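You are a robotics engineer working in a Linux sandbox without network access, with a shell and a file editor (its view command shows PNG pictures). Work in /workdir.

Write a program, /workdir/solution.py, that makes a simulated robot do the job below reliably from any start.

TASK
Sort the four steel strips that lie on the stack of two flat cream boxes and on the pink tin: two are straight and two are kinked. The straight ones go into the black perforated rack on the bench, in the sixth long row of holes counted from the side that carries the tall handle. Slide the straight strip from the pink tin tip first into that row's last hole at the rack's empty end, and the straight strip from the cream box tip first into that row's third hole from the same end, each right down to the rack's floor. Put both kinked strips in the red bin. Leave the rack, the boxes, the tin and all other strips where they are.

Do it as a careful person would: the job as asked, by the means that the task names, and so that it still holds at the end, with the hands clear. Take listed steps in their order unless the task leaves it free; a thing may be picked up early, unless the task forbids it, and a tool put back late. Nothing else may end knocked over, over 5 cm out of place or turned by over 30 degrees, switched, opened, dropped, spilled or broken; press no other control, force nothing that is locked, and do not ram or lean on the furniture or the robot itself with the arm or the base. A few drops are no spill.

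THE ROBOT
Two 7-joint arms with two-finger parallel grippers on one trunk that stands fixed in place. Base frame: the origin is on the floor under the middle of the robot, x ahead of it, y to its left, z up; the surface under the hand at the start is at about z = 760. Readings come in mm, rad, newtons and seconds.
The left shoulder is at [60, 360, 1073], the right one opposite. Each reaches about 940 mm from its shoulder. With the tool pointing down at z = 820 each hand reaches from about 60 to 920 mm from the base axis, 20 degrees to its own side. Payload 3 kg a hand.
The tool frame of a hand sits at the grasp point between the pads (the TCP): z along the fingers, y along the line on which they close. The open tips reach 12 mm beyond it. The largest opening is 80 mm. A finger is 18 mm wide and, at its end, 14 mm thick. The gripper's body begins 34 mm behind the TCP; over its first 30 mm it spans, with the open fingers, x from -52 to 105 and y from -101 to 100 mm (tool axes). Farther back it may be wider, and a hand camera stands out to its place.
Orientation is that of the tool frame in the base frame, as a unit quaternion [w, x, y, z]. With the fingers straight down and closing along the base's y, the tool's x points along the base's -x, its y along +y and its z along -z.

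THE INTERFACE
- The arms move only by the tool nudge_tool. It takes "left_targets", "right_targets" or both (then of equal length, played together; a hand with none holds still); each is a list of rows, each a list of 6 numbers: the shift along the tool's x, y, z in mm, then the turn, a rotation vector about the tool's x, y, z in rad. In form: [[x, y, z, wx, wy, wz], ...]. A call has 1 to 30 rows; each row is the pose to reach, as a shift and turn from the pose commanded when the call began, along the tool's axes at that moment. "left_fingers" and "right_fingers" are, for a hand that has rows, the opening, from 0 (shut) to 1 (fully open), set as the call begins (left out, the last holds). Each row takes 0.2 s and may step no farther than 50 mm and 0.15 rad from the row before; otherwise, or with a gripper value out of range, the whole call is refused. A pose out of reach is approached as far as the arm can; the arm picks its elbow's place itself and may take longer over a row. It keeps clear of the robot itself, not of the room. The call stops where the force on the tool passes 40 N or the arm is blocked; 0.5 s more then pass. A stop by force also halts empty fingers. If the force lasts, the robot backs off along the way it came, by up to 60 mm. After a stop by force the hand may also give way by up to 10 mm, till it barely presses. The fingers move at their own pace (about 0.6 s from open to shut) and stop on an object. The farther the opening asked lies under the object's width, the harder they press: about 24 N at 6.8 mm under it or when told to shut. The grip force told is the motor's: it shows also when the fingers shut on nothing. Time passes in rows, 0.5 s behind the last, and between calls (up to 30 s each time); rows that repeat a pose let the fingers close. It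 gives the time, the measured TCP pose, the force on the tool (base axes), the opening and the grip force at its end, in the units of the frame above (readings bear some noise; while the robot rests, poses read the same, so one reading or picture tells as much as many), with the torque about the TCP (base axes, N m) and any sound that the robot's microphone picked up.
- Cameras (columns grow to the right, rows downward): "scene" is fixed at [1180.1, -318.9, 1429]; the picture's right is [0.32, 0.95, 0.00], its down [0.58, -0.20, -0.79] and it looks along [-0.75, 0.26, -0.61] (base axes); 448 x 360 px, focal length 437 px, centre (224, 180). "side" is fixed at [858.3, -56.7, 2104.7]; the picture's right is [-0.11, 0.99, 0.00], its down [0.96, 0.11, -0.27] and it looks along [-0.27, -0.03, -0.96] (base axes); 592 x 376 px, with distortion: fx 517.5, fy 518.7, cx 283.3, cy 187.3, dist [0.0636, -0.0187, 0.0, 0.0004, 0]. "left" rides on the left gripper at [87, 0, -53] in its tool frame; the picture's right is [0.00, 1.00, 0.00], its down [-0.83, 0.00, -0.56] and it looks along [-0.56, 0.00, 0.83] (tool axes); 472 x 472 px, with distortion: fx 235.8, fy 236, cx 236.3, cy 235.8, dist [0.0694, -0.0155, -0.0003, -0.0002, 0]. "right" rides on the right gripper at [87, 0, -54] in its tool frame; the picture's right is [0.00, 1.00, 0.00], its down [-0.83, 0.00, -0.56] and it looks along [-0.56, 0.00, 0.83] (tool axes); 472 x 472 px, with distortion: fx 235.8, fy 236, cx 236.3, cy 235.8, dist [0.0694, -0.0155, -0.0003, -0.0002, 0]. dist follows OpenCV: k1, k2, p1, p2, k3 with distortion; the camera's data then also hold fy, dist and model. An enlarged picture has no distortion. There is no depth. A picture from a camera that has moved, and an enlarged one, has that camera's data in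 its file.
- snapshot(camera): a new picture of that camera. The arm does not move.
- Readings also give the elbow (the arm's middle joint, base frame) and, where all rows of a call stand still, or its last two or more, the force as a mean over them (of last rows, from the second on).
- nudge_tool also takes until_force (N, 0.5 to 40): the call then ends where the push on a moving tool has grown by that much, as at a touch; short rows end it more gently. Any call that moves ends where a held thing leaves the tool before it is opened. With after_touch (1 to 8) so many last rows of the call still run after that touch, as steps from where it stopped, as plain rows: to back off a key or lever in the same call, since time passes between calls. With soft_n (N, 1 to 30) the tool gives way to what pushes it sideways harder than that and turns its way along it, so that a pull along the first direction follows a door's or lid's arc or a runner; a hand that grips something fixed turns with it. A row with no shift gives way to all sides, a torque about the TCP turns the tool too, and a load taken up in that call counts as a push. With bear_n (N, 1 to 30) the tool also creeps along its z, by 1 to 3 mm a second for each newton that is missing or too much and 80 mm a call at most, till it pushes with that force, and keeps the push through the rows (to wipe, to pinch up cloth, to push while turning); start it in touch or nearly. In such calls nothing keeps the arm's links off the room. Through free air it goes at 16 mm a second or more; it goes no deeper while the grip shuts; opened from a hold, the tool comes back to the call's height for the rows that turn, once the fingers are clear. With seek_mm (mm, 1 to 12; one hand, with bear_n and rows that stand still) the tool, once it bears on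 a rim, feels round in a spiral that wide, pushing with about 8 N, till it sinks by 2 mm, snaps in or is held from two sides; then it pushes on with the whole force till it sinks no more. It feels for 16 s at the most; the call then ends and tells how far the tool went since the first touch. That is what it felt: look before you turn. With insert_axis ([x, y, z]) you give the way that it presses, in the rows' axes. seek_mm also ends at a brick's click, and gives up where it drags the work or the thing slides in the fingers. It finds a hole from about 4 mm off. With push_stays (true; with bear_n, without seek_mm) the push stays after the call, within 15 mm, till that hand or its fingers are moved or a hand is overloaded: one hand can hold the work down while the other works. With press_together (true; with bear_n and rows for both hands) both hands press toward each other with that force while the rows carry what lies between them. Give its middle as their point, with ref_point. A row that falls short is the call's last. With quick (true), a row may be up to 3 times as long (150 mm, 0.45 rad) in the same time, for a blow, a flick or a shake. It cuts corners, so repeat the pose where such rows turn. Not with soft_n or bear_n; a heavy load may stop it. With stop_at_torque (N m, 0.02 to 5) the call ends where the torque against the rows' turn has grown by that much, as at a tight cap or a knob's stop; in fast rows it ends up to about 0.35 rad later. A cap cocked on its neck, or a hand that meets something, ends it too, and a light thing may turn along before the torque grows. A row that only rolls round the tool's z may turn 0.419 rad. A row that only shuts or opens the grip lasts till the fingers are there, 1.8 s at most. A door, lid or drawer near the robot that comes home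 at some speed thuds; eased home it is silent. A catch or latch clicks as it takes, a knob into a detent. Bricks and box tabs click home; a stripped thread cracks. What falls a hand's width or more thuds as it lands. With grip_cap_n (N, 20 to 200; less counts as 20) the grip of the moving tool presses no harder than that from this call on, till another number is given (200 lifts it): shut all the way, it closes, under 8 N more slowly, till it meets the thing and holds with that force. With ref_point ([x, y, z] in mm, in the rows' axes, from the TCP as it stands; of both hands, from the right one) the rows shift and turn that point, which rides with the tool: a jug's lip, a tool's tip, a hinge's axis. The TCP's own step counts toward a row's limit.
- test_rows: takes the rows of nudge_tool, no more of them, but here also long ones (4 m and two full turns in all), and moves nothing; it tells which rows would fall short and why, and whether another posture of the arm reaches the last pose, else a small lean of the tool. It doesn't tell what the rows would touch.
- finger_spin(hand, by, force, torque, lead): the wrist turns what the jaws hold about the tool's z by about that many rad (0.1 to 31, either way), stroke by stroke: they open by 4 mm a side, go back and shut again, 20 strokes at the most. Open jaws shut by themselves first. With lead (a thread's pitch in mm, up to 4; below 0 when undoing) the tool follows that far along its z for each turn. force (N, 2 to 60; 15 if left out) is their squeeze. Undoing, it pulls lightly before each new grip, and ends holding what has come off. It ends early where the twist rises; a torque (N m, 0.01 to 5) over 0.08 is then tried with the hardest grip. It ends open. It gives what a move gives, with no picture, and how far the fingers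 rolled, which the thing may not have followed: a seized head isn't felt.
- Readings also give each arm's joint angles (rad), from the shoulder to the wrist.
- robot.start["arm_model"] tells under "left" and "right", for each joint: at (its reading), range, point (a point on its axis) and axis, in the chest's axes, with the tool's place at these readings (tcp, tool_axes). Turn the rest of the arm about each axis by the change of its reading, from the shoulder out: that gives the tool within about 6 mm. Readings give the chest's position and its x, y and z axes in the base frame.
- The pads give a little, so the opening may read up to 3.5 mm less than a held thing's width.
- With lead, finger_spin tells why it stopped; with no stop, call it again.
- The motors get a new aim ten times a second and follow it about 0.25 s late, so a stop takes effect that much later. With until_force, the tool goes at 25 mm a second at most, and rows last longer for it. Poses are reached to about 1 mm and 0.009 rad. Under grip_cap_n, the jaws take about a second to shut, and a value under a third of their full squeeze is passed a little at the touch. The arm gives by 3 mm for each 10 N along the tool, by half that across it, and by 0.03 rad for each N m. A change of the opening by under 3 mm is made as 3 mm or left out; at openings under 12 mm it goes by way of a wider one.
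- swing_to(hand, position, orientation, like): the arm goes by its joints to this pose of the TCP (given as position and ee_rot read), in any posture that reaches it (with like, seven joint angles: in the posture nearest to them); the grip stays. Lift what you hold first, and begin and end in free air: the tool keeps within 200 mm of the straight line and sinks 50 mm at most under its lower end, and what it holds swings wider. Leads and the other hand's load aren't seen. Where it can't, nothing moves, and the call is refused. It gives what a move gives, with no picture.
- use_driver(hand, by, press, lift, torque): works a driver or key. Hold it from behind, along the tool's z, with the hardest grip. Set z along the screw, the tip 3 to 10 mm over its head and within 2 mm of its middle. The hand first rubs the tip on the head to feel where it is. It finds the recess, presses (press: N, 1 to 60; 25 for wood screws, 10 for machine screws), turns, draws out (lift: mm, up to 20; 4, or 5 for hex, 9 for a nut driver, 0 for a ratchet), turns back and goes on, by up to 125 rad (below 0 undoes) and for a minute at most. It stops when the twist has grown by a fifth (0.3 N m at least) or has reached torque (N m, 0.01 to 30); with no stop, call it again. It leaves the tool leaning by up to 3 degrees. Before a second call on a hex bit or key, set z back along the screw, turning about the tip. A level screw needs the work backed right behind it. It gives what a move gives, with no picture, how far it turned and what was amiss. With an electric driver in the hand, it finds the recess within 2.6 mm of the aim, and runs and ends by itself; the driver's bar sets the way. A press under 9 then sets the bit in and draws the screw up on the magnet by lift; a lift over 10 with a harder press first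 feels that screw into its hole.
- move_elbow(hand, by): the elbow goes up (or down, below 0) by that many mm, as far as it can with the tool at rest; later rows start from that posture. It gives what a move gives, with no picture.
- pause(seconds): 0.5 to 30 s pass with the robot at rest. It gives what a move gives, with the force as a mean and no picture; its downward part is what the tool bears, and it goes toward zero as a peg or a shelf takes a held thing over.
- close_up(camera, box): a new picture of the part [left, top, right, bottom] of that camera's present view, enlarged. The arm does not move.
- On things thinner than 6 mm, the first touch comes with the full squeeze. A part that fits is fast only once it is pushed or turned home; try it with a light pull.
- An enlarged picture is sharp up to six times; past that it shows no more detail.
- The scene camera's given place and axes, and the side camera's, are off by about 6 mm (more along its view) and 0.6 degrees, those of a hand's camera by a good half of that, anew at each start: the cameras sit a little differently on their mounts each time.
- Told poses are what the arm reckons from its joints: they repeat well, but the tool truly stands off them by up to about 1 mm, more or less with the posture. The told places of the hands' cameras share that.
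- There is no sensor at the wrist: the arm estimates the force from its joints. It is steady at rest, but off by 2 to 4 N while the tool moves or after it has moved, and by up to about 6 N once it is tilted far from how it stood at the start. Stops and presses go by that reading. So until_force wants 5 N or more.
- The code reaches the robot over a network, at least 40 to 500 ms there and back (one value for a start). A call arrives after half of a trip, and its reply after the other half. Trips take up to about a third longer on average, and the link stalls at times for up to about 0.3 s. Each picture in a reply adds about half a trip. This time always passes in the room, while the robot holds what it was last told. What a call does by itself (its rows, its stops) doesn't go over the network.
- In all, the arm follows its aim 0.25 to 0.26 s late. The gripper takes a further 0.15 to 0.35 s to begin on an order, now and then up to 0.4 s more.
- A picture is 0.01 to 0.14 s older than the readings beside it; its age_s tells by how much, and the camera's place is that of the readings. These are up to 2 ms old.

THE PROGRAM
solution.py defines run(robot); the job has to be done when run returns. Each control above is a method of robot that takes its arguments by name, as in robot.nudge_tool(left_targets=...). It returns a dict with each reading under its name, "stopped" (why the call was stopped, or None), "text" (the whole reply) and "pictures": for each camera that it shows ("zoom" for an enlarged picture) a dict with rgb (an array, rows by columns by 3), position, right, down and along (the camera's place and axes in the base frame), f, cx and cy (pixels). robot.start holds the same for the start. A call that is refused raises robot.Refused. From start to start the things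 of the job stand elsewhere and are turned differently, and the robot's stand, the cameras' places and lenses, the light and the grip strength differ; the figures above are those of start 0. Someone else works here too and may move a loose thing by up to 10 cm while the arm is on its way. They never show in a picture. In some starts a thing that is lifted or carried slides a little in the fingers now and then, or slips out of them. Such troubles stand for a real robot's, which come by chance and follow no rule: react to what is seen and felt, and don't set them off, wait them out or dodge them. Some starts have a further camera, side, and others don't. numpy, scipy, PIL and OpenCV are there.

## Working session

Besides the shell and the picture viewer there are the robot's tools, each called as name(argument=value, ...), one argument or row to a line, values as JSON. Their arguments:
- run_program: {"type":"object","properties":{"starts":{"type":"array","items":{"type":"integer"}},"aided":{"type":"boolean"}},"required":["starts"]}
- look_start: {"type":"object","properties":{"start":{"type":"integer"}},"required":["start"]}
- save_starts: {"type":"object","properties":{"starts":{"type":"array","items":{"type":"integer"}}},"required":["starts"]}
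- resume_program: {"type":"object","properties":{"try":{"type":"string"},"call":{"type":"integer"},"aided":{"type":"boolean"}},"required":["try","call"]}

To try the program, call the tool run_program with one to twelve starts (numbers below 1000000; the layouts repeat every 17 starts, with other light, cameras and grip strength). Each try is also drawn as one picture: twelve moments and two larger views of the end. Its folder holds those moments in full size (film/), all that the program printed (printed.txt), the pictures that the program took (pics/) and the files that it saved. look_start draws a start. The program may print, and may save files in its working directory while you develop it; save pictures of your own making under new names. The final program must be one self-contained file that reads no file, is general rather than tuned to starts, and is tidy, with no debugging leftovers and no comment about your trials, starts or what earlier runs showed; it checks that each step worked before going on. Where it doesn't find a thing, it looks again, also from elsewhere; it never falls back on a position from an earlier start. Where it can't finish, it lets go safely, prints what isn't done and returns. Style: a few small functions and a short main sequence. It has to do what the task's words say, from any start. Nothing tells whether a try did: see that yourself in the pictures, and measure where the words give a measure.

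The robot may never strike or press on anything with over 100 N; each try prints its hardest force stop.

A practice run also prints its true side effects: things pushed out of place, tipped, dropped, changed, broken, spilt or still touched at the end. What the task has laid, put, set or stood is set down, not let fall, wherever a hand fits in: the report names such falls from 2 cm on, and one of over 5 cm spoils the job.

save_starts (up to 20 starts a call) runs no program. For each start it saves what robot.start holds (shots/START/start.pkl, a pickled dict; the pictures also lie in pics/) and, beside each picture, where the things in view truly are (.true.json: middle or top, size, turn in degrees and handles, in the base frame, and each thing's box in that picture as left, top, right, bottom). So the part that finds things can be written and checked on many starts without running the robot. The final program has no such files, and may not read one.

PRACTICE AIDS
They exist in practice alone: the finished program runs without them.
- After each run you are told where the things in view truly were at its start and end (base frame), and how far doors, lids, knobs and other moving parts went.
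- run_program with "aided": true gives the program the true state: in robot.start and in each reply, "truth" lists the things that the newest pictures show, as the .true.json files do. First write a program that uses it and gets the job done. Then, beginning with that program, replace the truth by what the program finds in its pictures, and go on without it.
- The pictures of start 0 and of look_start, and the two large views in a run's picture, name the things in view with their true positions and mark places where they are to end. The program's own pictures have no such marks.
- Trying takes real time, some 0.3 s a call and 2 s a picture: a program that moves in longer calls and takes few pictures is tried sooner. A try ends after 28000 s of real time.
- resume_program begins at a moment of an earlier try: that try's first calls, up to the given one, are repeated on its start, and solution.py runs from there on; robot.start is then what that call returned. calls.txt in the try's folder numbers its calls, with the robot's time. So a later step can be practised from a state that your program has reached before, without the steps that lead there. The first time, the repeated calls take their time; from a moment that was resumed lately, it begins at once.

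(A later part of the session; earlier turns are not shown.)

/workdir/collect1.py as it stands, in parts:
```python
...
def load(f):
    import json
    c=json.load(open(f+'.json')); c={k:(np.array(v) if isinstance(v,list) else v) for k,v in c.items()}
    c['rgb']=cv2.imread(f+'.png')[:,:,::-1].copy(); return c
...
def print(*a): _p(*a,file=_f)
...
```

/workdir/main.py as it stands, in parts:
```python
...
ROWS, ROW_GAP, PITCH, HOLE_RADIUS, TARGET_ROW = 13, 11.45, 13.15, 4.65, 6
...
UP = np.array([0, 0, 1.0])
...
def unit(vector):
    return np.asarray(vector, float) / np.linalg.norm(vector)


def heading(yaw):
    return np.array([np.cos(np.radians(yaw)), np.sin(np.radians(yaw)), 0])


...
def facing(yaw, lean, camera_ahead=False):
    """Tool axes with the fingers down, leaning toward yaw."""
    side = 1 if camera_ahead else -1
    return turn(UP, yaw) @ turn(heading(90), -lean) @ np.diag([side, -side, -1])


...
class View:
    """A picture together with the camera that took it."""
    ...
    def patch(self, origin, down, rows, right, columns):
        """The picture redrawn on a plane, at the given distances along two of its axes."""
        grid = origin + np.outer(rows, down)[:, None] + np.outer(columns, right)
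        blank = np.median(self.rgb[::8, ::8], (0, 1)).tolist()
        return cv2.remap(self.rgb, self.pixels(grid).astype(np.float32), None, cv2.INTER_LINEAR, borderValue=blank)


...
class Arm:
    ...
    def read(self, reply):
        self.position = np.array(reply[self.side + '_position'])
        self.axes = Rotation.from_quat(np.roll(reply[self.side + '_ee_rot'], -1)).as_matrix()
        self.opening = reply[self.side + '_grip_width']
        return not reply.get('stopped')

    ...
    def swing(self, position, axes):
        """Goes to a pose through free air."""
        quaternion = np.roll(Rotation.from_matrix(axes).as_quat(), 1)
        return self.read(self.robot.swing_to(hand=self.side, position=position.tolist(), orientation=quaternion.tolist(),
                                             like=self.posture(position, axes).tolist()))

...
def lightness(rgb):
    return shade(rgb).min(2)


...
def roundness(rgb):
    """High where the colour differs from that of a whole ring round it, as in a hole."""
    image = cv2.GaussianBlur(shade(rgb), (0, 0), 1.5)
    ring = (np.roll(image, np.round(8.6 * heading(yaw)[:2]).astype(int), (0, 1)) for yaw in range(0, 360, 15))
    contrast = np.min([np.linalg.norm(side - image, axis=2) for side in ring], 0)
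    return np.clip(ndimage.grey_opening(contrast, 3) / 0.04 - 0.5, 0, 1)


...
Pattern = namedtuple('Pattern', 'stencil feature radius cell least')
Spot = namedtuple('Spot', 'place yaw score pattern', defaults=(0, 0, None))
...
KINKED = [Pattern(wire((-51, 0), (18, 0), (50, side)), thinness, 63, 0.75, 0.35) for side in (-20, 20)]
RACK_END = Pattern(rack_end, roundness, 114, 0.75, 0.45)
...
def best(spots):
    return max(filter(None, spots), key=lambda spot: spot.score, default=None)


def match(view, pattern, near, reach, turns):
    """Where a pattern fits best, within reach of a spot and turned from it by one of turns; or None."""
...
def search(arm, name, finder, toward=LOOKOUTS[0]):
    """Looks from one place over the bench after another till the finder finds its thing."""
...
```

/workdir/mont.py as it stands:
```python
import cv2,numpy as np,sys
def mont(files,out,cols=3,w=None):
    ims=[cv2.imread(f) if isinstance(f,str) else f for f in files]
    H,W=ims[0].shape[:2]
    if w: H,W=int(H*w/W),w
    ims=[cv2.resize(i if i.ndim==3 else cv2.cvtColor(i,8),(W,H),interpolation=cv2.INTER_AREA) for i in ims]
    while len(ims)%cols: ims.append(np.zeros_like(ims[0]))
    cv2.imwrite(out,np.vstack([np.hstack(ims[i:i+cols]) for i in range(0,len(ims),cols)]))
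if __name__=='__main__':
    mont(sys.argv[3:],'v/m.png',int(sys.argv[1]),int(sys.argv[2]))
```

```bash
cd /workdir && cat > t11.py <<'E'
import pickle,glob,numpy as np
np.set_printoptions(precision=2,suppress=True,linewidth=200)
for d in sorted(glob.glob('runs/01[01]_*')):
    st,C=pickle.load(open(d+'/rec.pkl','rb')); last=st
    for i,(n,k,r) in enumerate(C):
        if n=='swing_to' and k['position'][0]>700 and last['right_position'][0]<650:
            print(d[-4:],i+1,last['right_position'],np.array(last['right_joint angles']),'like',np.array(k['like']),'got',r[:12] if isinstance(r,str) else (np.array(r['right_joint angles']),round(r['time_s']-last['time_s'],1)))
        if not isinstance(r,str) and 'right_position' in r: last=r
print(np.array(st['arm_model']['right']['range']).T)
E
python3 t11.py; cat > stats.py <<'E'
import re,sys,glob,numpy as np,collections
A=collections.defaultdict(list)
for d in sys.argv[1:]:
    L=open(d+'/log.txt').read().split('\n')
    for i,l in enumerate(L):
        m=re.match(r'  >> (\w+) .*Spot\(\[(.*?)\].*score (\d\.\d+)',l)
        if m: A[m[1]+('@%d'%round(float(m[2].split()[2])/10) if m[1] not in('aim','find_rack') else '')].append(float(m[3]))
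        m=re.match(r'  >> trace .*score=(-?[\d.]+)',l)
        if m: A['trace>'+(L[i+1].split()+['',''])[1]].append(float(m[1]))
        m=re.match(r'  >> head_first .*info=\((.*)\)',l)
        if m: v=eval(m[1]); A['neck'].append(max(v[1:])/min(v[1:])); A['shift'].append(v[0])
        m=re.match(r'  >> enter True info=\[(.*)\]',l)
        if m: A['enter'].append(np.linalg.norm([float(x) for x in m[1].split()]))
        if re.search(r'>> (enter|sink|stands_in) False|!!|REFUSED|>> find\w+ None',l) or ('STOP' in l and not L[i+1].startswith('  >> sink True')): print(d[5:],l[:190])
        m=re.search(r' w ([\d.]+) ([\d.]+)',l)
        if m and float(m[1])<6: A['width'].append(float(m[1])); A['grip'].append(float(m[2]))
for k,v in A.items(): print(f'{k}: n={len(v)} {min(v):.2f}/{np.median(v):.2f}/{max(v):.2f}',end='; ')
E
python3 stats.py runs/01[01]_*
```

```text
1001 19 [486.3, -60.6, 1033.8] [ 0.66 -0.17 -0.03  2.51 -1.23  0.45 -1.45] like [ 0.37  0.51 -0.    1.6   0.06  0.69 -0.16] got (array([ 0.38,  0.51, -0.01,  1.59,  0.07,  0.69, -0.17]), 4.1)
1001 49 [405.4, 193.2, 1011.5] [ 1.05  0.28  0.08  1.97 -1.03  0.82 -1.32] like [ 0.37  0.51 -0.    1.6   0.06  0.69 -0.16] got (array([ 0.39,  0.51, -0.02,  1.6 ,  0.08,  0.69, -0.17]), 4.1)
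1002 19 [486.2, -10.6, 1033.6] [ 0.73 -0.08 -0.01  2.4  -1.17  0.51 -1.45] like [ 0.44  0.57 -0.    1.5   0.03  0.73 -0.07] got (array([ 0.45,  0.57, -0.01,  1.5 ,  0.04,  0.73, -0.08]), 3.8)
1002 49 [404.5, 244.5, 1011.3] [ 1.13  0.41  0.05  1.78 -0.98  0.9  -1.34] like [ 0.44  0.57 -0.    1.5   0.03  0.73 -0.07] got (array([ 0.45,  0.57, -0.01,  1.5 ,  0.04,  0.73, -0.08]), 3.3)
1003 19 [535.8, -11.1, 1033.4] [ 0.65  0.02  0.01  2.29 -1.18  0.46 -1.5 ] like [ 0.41  0.76 -0.    1.17  0.04  0.86 -0.1 ] got (array([ 0.4 ,  0.77,  0.01,  1.16,  0.04,  0.87, -0.11]), 4.3)
1003 49 [453.9, 245.2, 1011.7] [ 1.05  0.47  0.07  1.69 -0.98  0.87 -1.41] like [ 0.41  0.76 -0.    1.17  0.04  0.86 -0.1 ] got (array([ 0.4 ,  0.77,  0.01,  1.17,  0.03,  0.86, -0.1 ]), 3.8)
1004 19 [536.2, -10.5, 1033.9] [ 0.65  0.02  0.01  2.29 -1.18  0.46 -1.5 ] like [ 0.4   0.77 -0.    1.16  0.04  0.87 -0.11] got (array([ 0.4 ,  0.78,  0.01,  1.15,  0.04,  0.87, -0.11]), 4.2)
1004 49 [454.3, 243.8, 1012.2] [ 1.03  0.47  0.08  1.7  -0.98  0.87 -1.42] like [ 0.4   0.77 -0.    1.16  0.04  0.87 -0.11] got (array([ 0.4 ,  0.77,  0.  ,  1.16,  0.04,  0.86, -0.1 ]), 3.8)
1005 19 [536.4, -11.2, 1033.9] [ 0.67  0.02 -0.01  2.29 -1.18  0.46 -1.5 ] like [ 0.4   0.74 -0.    1.21  0.04  0.84 -0.11] got (array([ 0.41,  0.74, -0.  ,  1.22,  0.05,  0.84, -0.12]), 4.2)
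1005 49 [455.6, 243.8, 1011.1] [ 1.05  0.46  0.05  1.7  -0.98  0.85 -1.41] like [ 0.4   0.74 -0.    1.21  0.04  0.84 -0.11] got (array([ 0.41,  0.74, -0.01,  1.21,  0.05,  0.84, -0.12]), 3.6)
1006 19 [487.2, 38.4, 1033.5] [ 0.76  0.02  0.04  2.29 -1.14  0.58 -1.42] like [ 0.49  0.65 -0.    1.36 -0.    0.78  0.  ] got (array([ 0.5 ,  0.65, -0.01,  1.36,  0.01,  0.79, -0.  ]), 4.0)
1006 49 [404.9, 294.1, 1011.4] [ 1.16  0.55  0.06  1.56 -0.93  0.96 -1.4 ] like [ 0.49  0.65 -0.    1.36 -0.    0.78  0.  ] got (array([ 0.51,  0.65, -0.02,  1.37,  0.02,  0.78, -0.01]), 3.6)
1007 19 [486.0, 37.9, 1033.5] [ 0.76  0.01  0.06  2.29 -1.12  0.59 -1.44] like [ 0.49  0.66 -0.    1.34  0.    0.79 -0.  ] got (array([ 0.49,  0.67, -0.01,  1.34,  0.01,  0.79, -0.01]), 3.9)
1007 46 [404.7, 293.7, 1011.2] [ 1.16  0.55  0.06  1.57 -0.93  0.96 -1.4 ] like [ 0.49  0.66 -0.    1.34  0.    0.79 -0.  ] got (array([ 0.49,  0.66,  0.  ,  1.35,  0.  ,  0.78, -0.01]), 3.5)
1008 19 [536.8, -10.2, 1033.8] [ 0.65  0.02  0.01  2.28 -1.17  0.48 -1.49] like [ 0.4   0.74 -0.    1.21  0.04  0.84 -0.11] got (array([ 0.4 ,  0.74,  0.01,  1.21,  0.03,  0.84, -0.11]), 4.3)
1008 46 [453.6, 244.8, 1012.1] [ 1.05  0.47  0.06  1.7  -0.98  0.86 -1.41] like [ 0.4   0.74 -0.    1.21  0.04  0.84 -0.11] got (array([ 0.41,  0.74, -0.02,  1.21,  0.05,  0.84, -0.12]), 3.7)
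1009 19 [537.2, -8.8, 1033.5] [ 0.65  0.03  0.    2.28 -1.17  0.47 -1.5 ] like [ 0.4   0.78 -0.    1.14  0.04  0.87 -0.1 ] got (array([ 0.4 ,  0.78,  0.  ,  1.15,  0.04,  0.86, -0.1 ]), 4.3)
1009 49 [454.2, 246.0, 1012.1] [ 1.06  0.47  0.06  1.69 -0.98  0.85 -1.42] like [ 0.4   0.78 -0.    1.14  0.04  0.87 -0.1 ] got (array([ 0.4 ,  0.78,  0.  ,  1.14,  0.04,  0.87, -0.11]), 4.3)
1010 19 [485.1, -60.0, 1033.8] [ 0.66 -0.17 -0.04  2.51 -1.23  0.43 -1.46] like [ 0.75  1.16  0.12  0.47 -0.    1.41 -2.81] got it found no 
1011 19 [536.6, -59.7, 1032.8] [ 0.53 -0.05  0.03  2.39 -1.22  0.39 -1.52] like [ 0.35  0.67 -0.    1.34  0.07  0.79 -0.17] got (array([ 0.34,  0.67,  0.01,  1.33,  0.05,  0.8 , -0.17]), 4.4)
1011 49 [456.6, 195.5, 1011.2] [ 1.    0.35  0.06  1.87 -1.02  0.8  -1.38] like [ 0.35  0.67 -0.    1.34  0.07  0.79 -0.17] got (array([ 0.36,  0.67, -0.02,  1.33,  0.08,  0.8 , -0.18]), 3.6)
1012 19 [487.0, -10.8, 1033.8] [ 0.73 -0.08 -0.01  2.4  -1.19  0.49 -1.45] like [ 0.43  0.52 -0.    1.58  0.03  0.7  -0.07] got (array([ 0.45,  0.52, -0.01,  1.58,  0.05,  0.69, -0.09]), 3.9)
1012 49 [404.2, 245.6, 1011.2] [ 1.11  0.41  0.07  1.77 -0.99  0.9  -1.34] like [ 0.43  0.52 -0.    1.58  0.03  0.7  -0.07] got (array([ 0.44,  0.52, -0.01,  1.57,  0.04,  0.7 , -0.08]), 3.1)
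1013 19 [535.3, 40.3, 1034.5] [ 0.71  0.11  0.03  2.17 -1.11  0.54 -1.5 ] like [ 0.46  0.84 -0.    1.03  0.01  0.92 -0.04] got (array([ 0.47,  0.84, -0.03,  1.03,  0.04,  0.92, -0.06]), 4.5)
1013 49 [452.5, 296.2, 1011.4] [ 1.1   0.61  0.06  1.47 -0.92  0.94 -1.47] like [ 0.46  0.84 -0.    1.03  0.01  0.92 -0.04] got it found no 
[[-2.86 -1.73 -2.86  0.1  -2.86 -0.58 -3.65]
 [ 2.86  1.73  2.86  3.04  2.86  3.12  2.08]]
011_start1010 19 swing_to REFUSED it found no way there; nothing moved [738.4294759285893, 349.3947156278589, 1020.0]
011_start1010   !! find_rack Refused('it found no way there; nothing moved')
011_start1010   !! put_in_rack Refused('it found no way there; nothing moved')
011_start1013 49 swing_to REFUSED it found no way there; nothing moved [809.4705240714106, 9.405284372141086, 1020.0]
011_start1013   !! find_rack Refused('it found no way there; nothing moved')
011_start1013   !! put_in_rack Refused('it found no way there; nothing moved')
find_below@86: n=47 0.77/0.95/1.14; find_below@83: n=13 0.64/0.75/0.84; find_below@88: n=13 0.70/0.73/0.79; find_strip@88: n=13 0.52/0.55/0.57; head_first@88: n=13 0.51/0.58/0.64; neck: n=25 5.80/11.33/21.75; shift: n=25 -3.00/-0.25/0.75; width: n=442 1.10/3.40/3.60; grip: n=442 12.60/20.10/24.60; find_rack: n=23 0.82/0.87/0.92; trace>held_strip: n=41 0.68/0.77/0.83; aim: n=23 0.58/0.65/0.69; trace>enter: n=23 0.68/0.78/0.84; enter: n=23 0.22/1.12/3.01; trace>nudge_tool: n=23 0.37/0.76/0.90; find_strip@86: n=34 0.66/0.74/0.78; head_first@86: n=12 0.74/0.77/0.80; find_bin@76: n=44 0.76/1.44/2.17; trace>trace: n=5 0.23/0.32/0.33; 
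```

```bash
cd /workdir && cat > rec.py <<'E'
import pickle,glob,re,numpy as np,cv2
import main as M
from mont import mont
from scipy.spatial.transform import Rotation
np.set_printoptions(precision=1,suppress=True,linewidth=200)
def bgr(a): return np.ascontiguousarray(np.clip(np.nan_to_num(a),0,255).astype(np.uint8)[:,:,::-1])
def u8(a): a=np.asarray(a,float); return ((a-a.min())/(np.ptp(a)+1e-9)*255).astype(np.uint8)
class Fake:
    to_base=M.Arm.to_base; to_tool=M.Arm.to_tool
    def look(s,*a,**k): return s.view
def views(d):
    st,C=pickle.load(open(d+'/rec.pkl','rb')); last=st; out={}
    e=np.array([float(x) for x in re.search(r'camera_error \[(.*?)\]',open(d+'/log.txt').read())[1].split()])
    for i,(n,k,r) in enumerate(C):
        if isinstance(r,str): continue
        if 'right_position' in r: last=r
        else:
            a=Fake(); a.position=np.array(last['right_position']); a.axes=Rotation.from_quat(np.roll(last['right_ee_rot'],-1)).as_matrix(); a.opening=last['right_grip_width']
            a.view=M.View(r['pictures']['zoom'],a.axes@e); out[i+1]=a
    return out
E
grep -h "find_below.* 830" runs/01[01]_*/log.txt; cat > t12.py <<'E'
from rec import *
ims=[]
for s in (1010,1012,1006):
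    v=views(f'runs/011_start{s}')[7].view
    st=np.arange(-400,400,.75); p=v.patch(np.array([700,250,830]),M.heading(0),st[200:-200],M.heading(90),st)
    ims+=[cv2.resize(bgr(v.rgb),(600,450)),bgr(p*1.5),u8(M.roundness(p))]
mont(ims,'v/m.png',3)
E
python3 t12.py
```

```text
  >> find_below Spot([767.2 -78.2 830. ] yaw 92.0 score 0.79)
  >> find_below Spot([766.2 -28.4 830. ] yaw 92.0 score 0.76)
  >> find_below Spot([820.9 -28.8 830. ] yaw 92.0 score 0.75)
  >> find_below Spot([822.8 -29.5 830. ] yaw 92.0 score 0.72)
  >> find_below Spot([816.4 -32.7 830. ] yaw 92.0 score 0.84)
  >> find_below Spot([768.7  17.9 830. ] yaw 92.0 score 0.82)
  >> find_below Spot([772.5  18.2 830. ] yaw 92.0 score 0.76)
  >> find_below Spot([816.9 -31.6 830. ] yaw 92.0 score 0.78)
  >> find_below Spot([824.7 -27.9 830. ] yaw 92.0 score 0.71)
  >> find_below Spot([729.6 344.7 830. ] yaw 272.0 score 0.64)
  >> find_below Spot([814.4 -75.2 830. ] yaw 92.0 score 0.75)
  >> find_below Spot([753.4 -35.7 830. ] yaw 92.0 score 0.74)
  >> find_below Spot([818.3  14.1 830. ] yaw 92.0 score 0.68)
```

View /workdir/v/m.png

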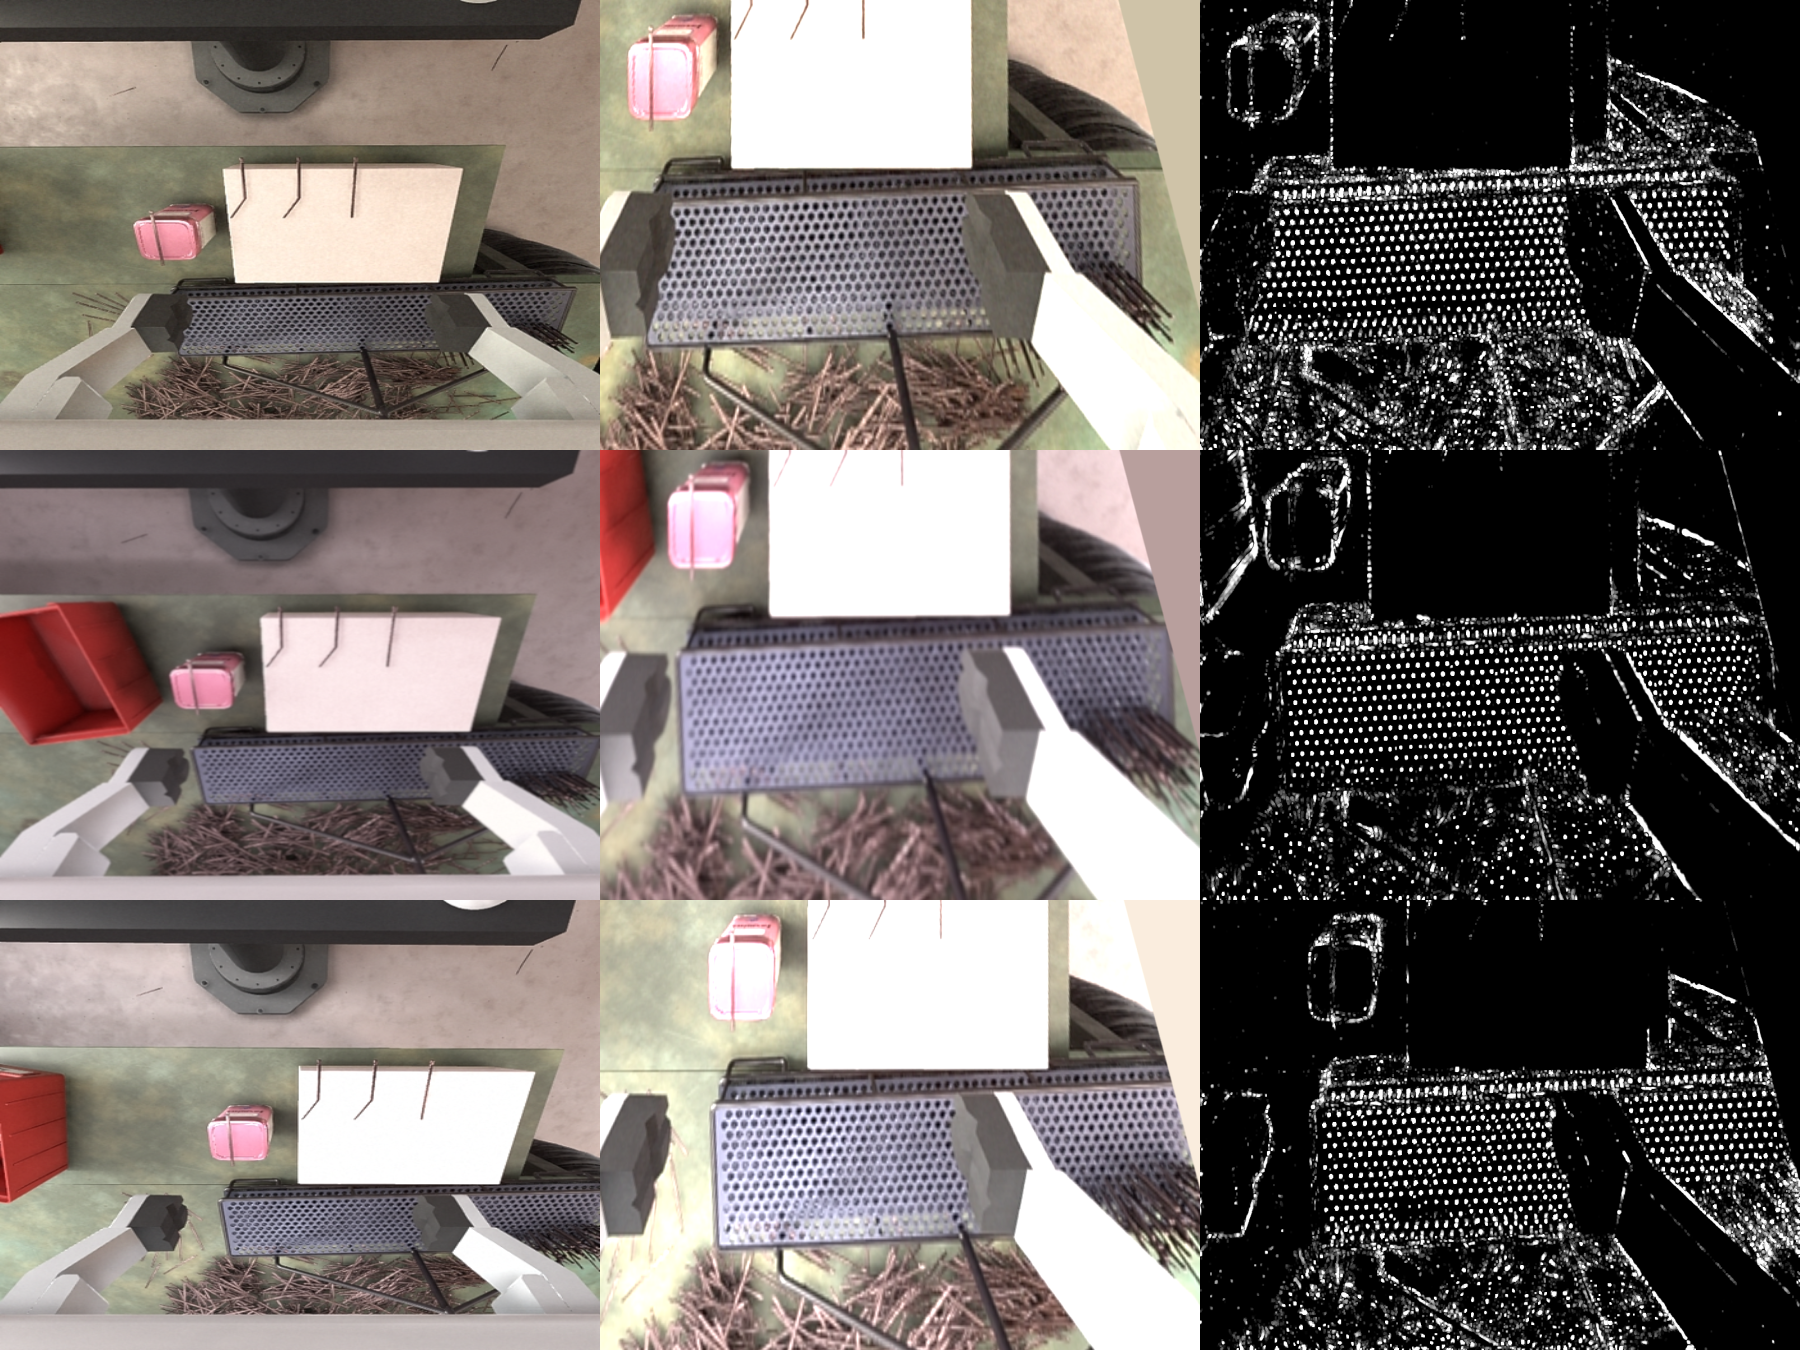

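```bash
cd /workdir && cat > t13.py <<'E'
from rec import *
import sys
def fk(st,q):
    m={k:np.array(v) for k,v in st['arm_model']['right'].items()}
    t,Q=m['tcp'],m['tool_axes'].T
    for T,o in zip(Rotation.from_rotvec(m['axis']*(q-m['at'])[:,None]).as_matrix()[::-1],m['point'][::-1]): t,Q=T@(t-o)+o,T@Q
    return t+st['chest position'],Q
if __name__=='__main__':
 for d in sys.argv[1:]:
    st,C=pickle.load(open(d+'/rec.pkl','rb')); last=st; print(d)
    for i,(n,k,r) in enumerate(C):
        if n=='swing_to':
            a,b=np.array(last['right_joint angles']),np.array(k['like'])
            P=np.array([fk(st,a+(b-a)*s)[0] for s in np.linspace(0,1,21)]); u=M.unit(P[-1]-P[0]+1e-6)
            dev=np.linalg.norm(np.cross(P-P[0],u),axis=1).max()
            if dev>15: print(i+1,P[0].round(),P[10].round(),P[-1].round(),'dev %.0f sink %.0f'%(dev,min(P[0,2],P[-1,2])-P[:,2].min()),'dq %.2f'%abs(b-a).max(),'REFUSED' if isinstance(r,str) else round(r['time_s']-last['time_s'],1))
        if not isinstance(r,str) and 'right_position' in r: last=r
    print(last['left_position'],last['left_elbow'],st['left_position'],st['right_position'])
E
python3 t13.py runs/011_start1013 runs/011_start1006
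```

```text
runs/011_start1013
2 [ 622. -175. 1098.] [ 556.   -9. 1138.] [ 430.  130. 1180.] dev 32 sink 0 dq 0.63 1.9
4 [ 429.  130. 1181.] [ 568.  184. 1048.] [605. 271. 916.] dev 51 sink 0 dq 2.46 4.6
6 [606. 271. 916.] [ 569.  183. 1047.] [ 430.  130. 1180.] dev 51 sink 0 dq 2.46 4.3
11 [ 430.  130. 1180.] [ 559.   50. 1080.] [535.  39. 983.] dev 70 sink 0 dq 2.17 4.8
19 [ 536.   40. 1035.] [ 701.   32. 1044.] [ 809.    9. 1020.] dev 21 sink 0 dq 1.46 4.5
38 [ 773.  -11. 1022.] [ 640.  107. 1075.] [ 430.  130. 1180.] dev 61 sink 0 dq 1.67 3.3
41 [ 430.  130. 1181.] [ 490.  188. 1063.] [455. 291. 962.] dev 53 sink 0 dq 2.26 4.9
49 [ 452.  297. 1011.] [ 648.  178. 1006.] [ 809.    9. 1020.] dev 32 sink 5 dq 1.43 REFUSED
[400.0, 560.2, 1200.1] [-42.0, 374.1, 1382.9] [512.6, 219.9, 1115.1] [621.5, -174.9, 1096.9]
runs/011_start1006
2 [ 657. -198. 1143.] [ 573.  -16. 1160.] [ 430.  130. 1180.] dev 34 sink 0 dq 0.67 2.8
4 [ 431.  129. 1180.] [ 550.  180. 1046.] [562. 274. 916.] dev 56 sink 0 dq 2.36 5.2
6 [561. 275. 917.] [ 548.  181. 1046.] [ 430.  130. 1180.] dev 55 sink 0 dq 2.35 4.4
11 [ 430.  130. 1180.] [ 535.   53. 1080.] [491.  41. 983.] dev 75 sink 0 dq 2.10 4.9
19 [ 488.   37. 1033.] [ 637.   36. 1038.] [ 760.   13. 1020.] dev 17 sink 0 dq 1.42 4.0
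38 [ 723.  -13. 1020.] [ 627.   93. 1069.] [ 430.  130. 1180.] dev 55 sink 0 dq 1.75 3.4
41 [ 430.  130. 1180.] [ 465.  191. 1062.] [406. 294. 962.] dev 52 sink 0 dq 2.19 4.9
49 [ 405.  294. 1012.] [ 593.  181. 1004.] [ 760.   13. 1020.] dev 30 sink 8 dq 1.40 3.6
67 [ 722.   24. 1022.] [ 629.   96. 1076.] [ 430.  130. 1180.] dev 37 sink 0 dq 1.66 3.3
78 [ 409.  226. 1015.] [ 554.  -34. 1108.] [ 540. -300. 1180.] dev 78 sink 0 dq 0.86 2.4
80 [ 540. -301. 1181.] [ 536. -344. 1080.] [ 510. -365.  990.] dev 15 sink 0 dq 1.03 2.9
88 [ 508. -363.  985.] [ 551. -124. 1076.] [ 430.  130. 1180.] dev 80 sink 0 dq 1.75 3.6
99 [ 411.  154. 1015.] [ 538.  -66. 1102.] [ 540. -300. 1180.] dev 62 sink 0 dq 0.79 2.2
101 [ 540. -300. 1180.] [ 536. -343. 1079.] [ 510. -365.  990.] dev 15 sink 0 dq 1.02 2.8
[399.7, 560.0, 1199.9] [-42.8, 376.1, 1383.0] [482.9, 235.3, 1147.4] [657.0, -198.0, 1143.8]
```

```bash
cd /workdir && cat main.py > solution.py && cat >> solution.py <<'E'
def run(robot):
    arm=Arm(robot,'right'); p0,R0=arm.position,arm.axes
    p=np.array([809.4705240714106, 9.405284372141086, 1020.0]); R=facing(28,20)
    def t(n,p,R):
        try: arm.swing(p,R); print(n,'ok'); return True
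        except robot.Refused as e: print(n,e)
    for n,d in (('same',0),('same',0),('z+5',UP*5),('x-20',[-20,0,0]),('y-20',[0,-20,0])):
        if t(n,p+d,R): t('back',p0,R0)
    t('mid',(p+p0)/2+UP*50,R); t('end',p,R)
E
```

```text
(no output)
```

resume_program(
  try="011_start1013",
  call=48,
)

```text
start 1013: the program crashed; ended at 89 s after 0 calls; force stops 0; side effects: stray is still touched; picture: runs/012_start1013/film.png
truly, at the start (base frame, mm): steel strip middle [567.0, 40.0, 877.0], turned 0.0 degrees; rack hole 48 in row 6 top [817.0, 21.0, 790.0], turned -88.0 degrees; steel strip middle [484.0, 295.0, 857.0], turned 0.0 degrees; rack hole 46 in row 6 top [816.0, 47.0, 790.0], turned -88.0 degrees; kinked reject strip middle [484.0, 145.0, 857.0], turned 0.0 degrees; red reject bin middle [578.0, -354.0, 822.0], turned 41.0 degrees; kinked reject strip middle [484.0, 215.0, 857.0], turned 0.0 degrees; flat packing box middle [560.0, 280.0, 832.0], turned -90.0 degrees; lid middle [570.0, 50.0, 867.0], turned -90.0 degrees; flat packing box middle [560.0, 280.0, 784.0], turned -90.0 degrees; tea tin middle [570.0, 50.0, 816.0], turned -90.0 degrees; steel strip middle [786.0, -154.0, 761.0], turned 57.0 degrees; steel strip middle [795.0, -116.0, 761.0], turned 49.0 degrees; steel strip middle [809.0, -151.0, 761.0], turned 64.0 degrees; perforated coating rack middle [796.0, 334.0, 1189.0], turned -88.0 degrees; steel strip middle [800.0, -88.0, 761.0], turned 36.0 degrees
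truly, at the end (base frame, mm): steel strip middle [818.0, 15.0, 841.0], turned 89.0 degrees; rack hole 48 in row 6 top [817.0, 21.0, 790.0], turned -88.0 degrees; steel strip middle [503.0, 296.0, 1008.0], turned 0.0 degrees; rack hole 46 in row 6 top [816.0, 47.0, 790.0], turned -88.0 degrees; kinked reject strip middle [484.0, 145.0, 857.0], turned 0.0 degrees; red reject bin middle [578.0, -354.0, 822.0], turned 41.0 degrees; kinked reject strip middle [484.0, 215.0, 857.0], turned 0.0 degrees; flat packing box middle [560.0, 280.0, 832.0], turned -90.0 degrees; flat packing box middle [560.0, 280.0, 784.0], turned -90.0 degrees; lid middle [570.0, 50.0, 867.0], turned -90.0 degrees; tea tin middle [570.0, 50.0, 816.0], turned -90.0 degrees; perforated coating rack middle [796.0, 334.0, 1189.0], turned -88.0 degrees; steel strip middle [817.0, 480.0, 841.0], turned 32.0 degrees
Traceback (most recent call last):
  File "solution.py", line 538, in run
    arm=Arm(robot,'right'); p0,R0=arm.position,arm.axes
  File "solution.py", line 88, in __init__
    self.camera = View(robot.start['pictures'][side])  # kept in the tool frame
                       ~~~~~~~~~~~~~~~~~~~~~~~^^^^^^
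KeyError: 'right'
```

```bash
cd /workdir && cat > mkres.py <<'E'
import pickle,sys,re
d=sys.argv[1]; st,C=pickle.load(open(d+'/rec.pkl','rb'))
e=[float(x) for x in re.search(r'camera_error \[(.*?)\]',open(d+'/log.txt').read())[1].split()]
print(f'''
def resumed(robot):
    robot.start.setdefault('arm_model',{st['arm_model']!r})
    robot.start['pictures']=robot.snapshot(camera='right')['pictures']
    arm=Arm(robot,'right'); arm.camera_error=np.array({e}); return arm
''')
E
python3 mkres.py runs/011_start1013 >> solution.py; sed -i "s/    arm=Arm(robot,'right'); p0/    arm=resumed(robot); p0/" solution.py
```

```text
(no output)
```

resume_program(
  try="011_start1013",
  call=48,
)

```text
start 1013: the program ran to its end; ended at 96 s after 8 calls; force stops 0; side effects: stray is still touched; picture: runs/013_start1013/film.png
truly, at the start (base frame, mm): steel strip middle [567.0, 40.0, 877.0], turned 0.0 degrees; rack hole 48 in row 6 top [817.0, 21.0, 790.0], turned -88.0 degrees; steel strip middle [484.0, 295.0, 857.0], turned 0.0 degrees; rack hole 46 in row 6 top [816.0, 47.0, 790.0], turned -88.0 degrees; kinked reject strip middle [484.0, 145.0, 857.0], turned 0.0 degrees; red reject bin middle [578.0, -354.0, 822.0], turned 41.0 degrees; kinked reject strip middle [484.0, 215.0, 857.0], turned 0.0 degrees; flat packing box middle [560.0, 280.0, 832.0], turned -90.0 degrees; lid middle [570.0, 50.0, 867.0], turned -90.0 degrees; flat packing box middle [560.0, 280.0, 784.0], turned -90.0 degrees; tea tin middle [570.0, 50.0, 816.0], turned -90.0 degrees; steel strip middle [786.0, -154.0, 761.0], turned 57.0 degrees; steel strip middle [795.0, -116.0, 761.0], turned 49.0 degrees; steel strip middle [809.0, -151.0, 761.0], turned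 64.0 degrees; perforated coating rack middle [796.0, 334.0, 1189.0], turned -88.0 degrees; steel strip middle [800.0, -88.0, 761.0], turned 36.0 degrees
truly, at the end (base frame, mm): steel strip middle [818.0, 15.0, 841.0], turned 89.0 degrees; rack hole 48 in row 6 top [817.0, 21.0, 790.0], turned -88.0 degrees; steel strip middle [793.0, 0.0, 974.0], turned -152.0 degrees; rack hole 46 in row 6 top [816.0, 47.0, 790.0], turned -88.0 degrees; kinked reject strip middle [484.0, 145.0, 857.0], turned 0.0 degrees; red reject bin middle [578.0, -354.0, 822.0], turned 41.0 degrees; kinked reject strip middle [484.0, 215.0, 857.0], turned 0.0 degrees; steel strip middle [800.0, -88.0, 761.0], turned 36.0 degrees; steel strip middle [890.0, -74.0, 761.0], turned 11.0 degrees; lid middle [570.0, 50.0, 867.0], turned -90.0 degrees; steel strip middle [924.0, 70.0, 765.0], turned -96.0 degrees; steel strip middle [795.0, -116.0, 761.0], turned 49.0 degrees; steel strip middle [928.0, 77.0, 767.0], turned -99.0 degrees; steel strip middle [933.0, 69.0, 766.0], turned -113.0 degrees; steel strip middle [932.0, 89.0, 764.0], turned -110.0 degrees; steel strip middle [948.0, 38.0, 761.0], turned -131.0 degrees
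same it found no way there; nothing moved
same it found no way there; nothing moved
z+5 it found no way there; nothing moved
x-20 it found no way there; nothing moved
y-20 it found no way there; nothing moved
mid ok
end ok
```

```bash
cd /workdir && cat > t14.py <<'E'
from rec import *
from main import *
def bar(u,v):
    along=(u>10)&(u<110)
    return along&(abs(v)<5),along&(abs(v)>9)&(abs(v)<20)
HANDLE=Pattern(bar,lambda c:-lightness(c),115,1.5,-9)
def handle(view,rack,v=-69):
    foot=rack.place+311*heading(rack.yaw)+v*heading(rack.yaw+90); x,y,_=foot-view.eye
    f=match(view,HANDLE,Spot(foot,np.degrees(np.arctan2(y,x))),(0,35),range(-6,7,2)); return '%.2f %.0f'%(f.score,(f.place-foot)[1])
def spots(d,name): return [Spot(np.array([float(x) for x in a.split()]),float(b)) for a,b in re.findall(r'>> '+name+r' \(?Spot\(\[(.*?)\] yaw (\S+)',open(d+'/log.txt').read())]
for d in sorted(glob.glob('runs/01[01]_*')):
    V=views(d); rack=spots(d,'find_below')[1]
    wrong=Spot(rack.place+heading(rack.yaw)*430+heading(rack.yaw+90)*23,rack.yaw+180)
    print(d[-4:],'handle',handle(V[7].view,rack),'wrong',handle(V[7].view,wrong),handle(V[7].view,rack,92),end=' | ')
    if 20 in V:
        r=spots(d,'find_rack')[0]; a=spots(d,'aim')[0]; v=V[20].view
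        alt=[match(v,RACK_END._replace(least=-9),Spot(r.place+p*PITCH*heading(r.yaw)+q*ROW_GAP*heading(r.yaw+90),r.yaw),2,[0]).score for p,q in[(0,0),(1,0),(-1,0),(.5,1),(.5,-1),(-.5,1),(-.5,-1),(0,2),(0,-2)]]
        print('rack %.2f alt %.2f'%(alt[0],max(alt[1:])),a.place-r.place,end=' | ')
    tin=spots(d,'find_below')[2]; s=spots(d,'find_strip')[0]; print('over %.0f'%(tin.place[0]-40-s.place[0]+52),end=' | ')
    b=spots(d,'find_bin')
    if b:
        ks=[k for k in V if abs(V[k].position[2]-985)<2.5]+[k for k in V if abs(V[k].position[2]-990)<2.5][:1]
        print('bin',['%.2f'%best(match(V[k].view,p._replace(least=-9),Spot(b[-1].place+UP*6,b[-1].yaw),(40,70),range(0,360,3)) for p in KINKED).score for k in ks],end='')
    print()
E
python3 t14.py
```

```text
1001 handle 0.69 4 wrong 0.03 -17 0.05 -13 | rack 0.88 alt 0.71 [ 1.1  1.2 -3.5] | over 12 | bin ['0.72', '0.48', '0.18']
1002 handle 0.39 4 wrong 0.02 -4 0.09 21 | rack 0.83 alt 0.65 [ 0.8  0.6 -3.5] | over 12 | bin ['0.82', '0.47', '0.21']
1003 handle 0.43 6 wrong 0.01 4 0.06 32 | rack 0.86 alt 0.65 [-0.9 -0.6 -0.5] | over 12 | bin ['0.70', '0.45', '0.19']
1004 handle 0.48 7 wrong 0.02 13 0.04 29 | rack 0.93 alt 0.73 [-0.6  1.4 -2.5] | over 2 | bin ['0.68', '0.46', '0.21']
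1005 handle 0.58 4 wrong 0.02 -31 0.03 -32 | rack 0.87 alt 0.66 [ 0.  -0.6 -0.5] | over 14 | bin ['0.69', '0.45', '0.19']
1006 handle 0.47 4 wrong 0.04 10 0.43 29 | rack 0.86 alt 0.66 [ 0.2  2.1 -3. ] | over 8 | bin ['0.80', '0.57', '0.20']
1007 handle 0.53 4 wrong 0.04 -19 0.33 29 | rack 0.90 alt 0.69 [-0.9 -0.9  1. ] | over 12 | bin ['0.73', '0.48', '0.19']
1008 handle 0.52 4 wrong 0.02 -7 0.02 -24 | rack 0.88 alt 0.71 [ 0.1 -0.6 -0.5] | over 15 | bin ['0.76', '0.64', '0.15']
1009 handle 0.50 6 wrong 0.01 -31 0.10 32 | rack 0.91 alt 0.70 [-0.9  0.3 -2.5] | over -8 | bin ['0.70', '0.52', '0.18']
1010 handle 0.05 -11 wrong 0.66 10 0.18 -34 | over 14 | 
1011 handle 0.68 3 wrong 0.04 -31 0.03 -19 | rack 0.87 alt 0.70 [ 1.7  2.2 -4. ] | over 11 | bin ['0.77', '0.67', '0.22']
1012 handle 0.38 7 wrong 0.02 -21 0.05 23 | rack 0.88 alt 0.67 [ 1.1  2.5 -3. ] | over 12 | bin ['0.75', '0.69', '0.16']
1013 handle 0.43 6 wrong 0.04 -34 0.14 -12 | rack 0.85 alt 0.67 [-0.7  2.  -3. ] | over 10 | 
```

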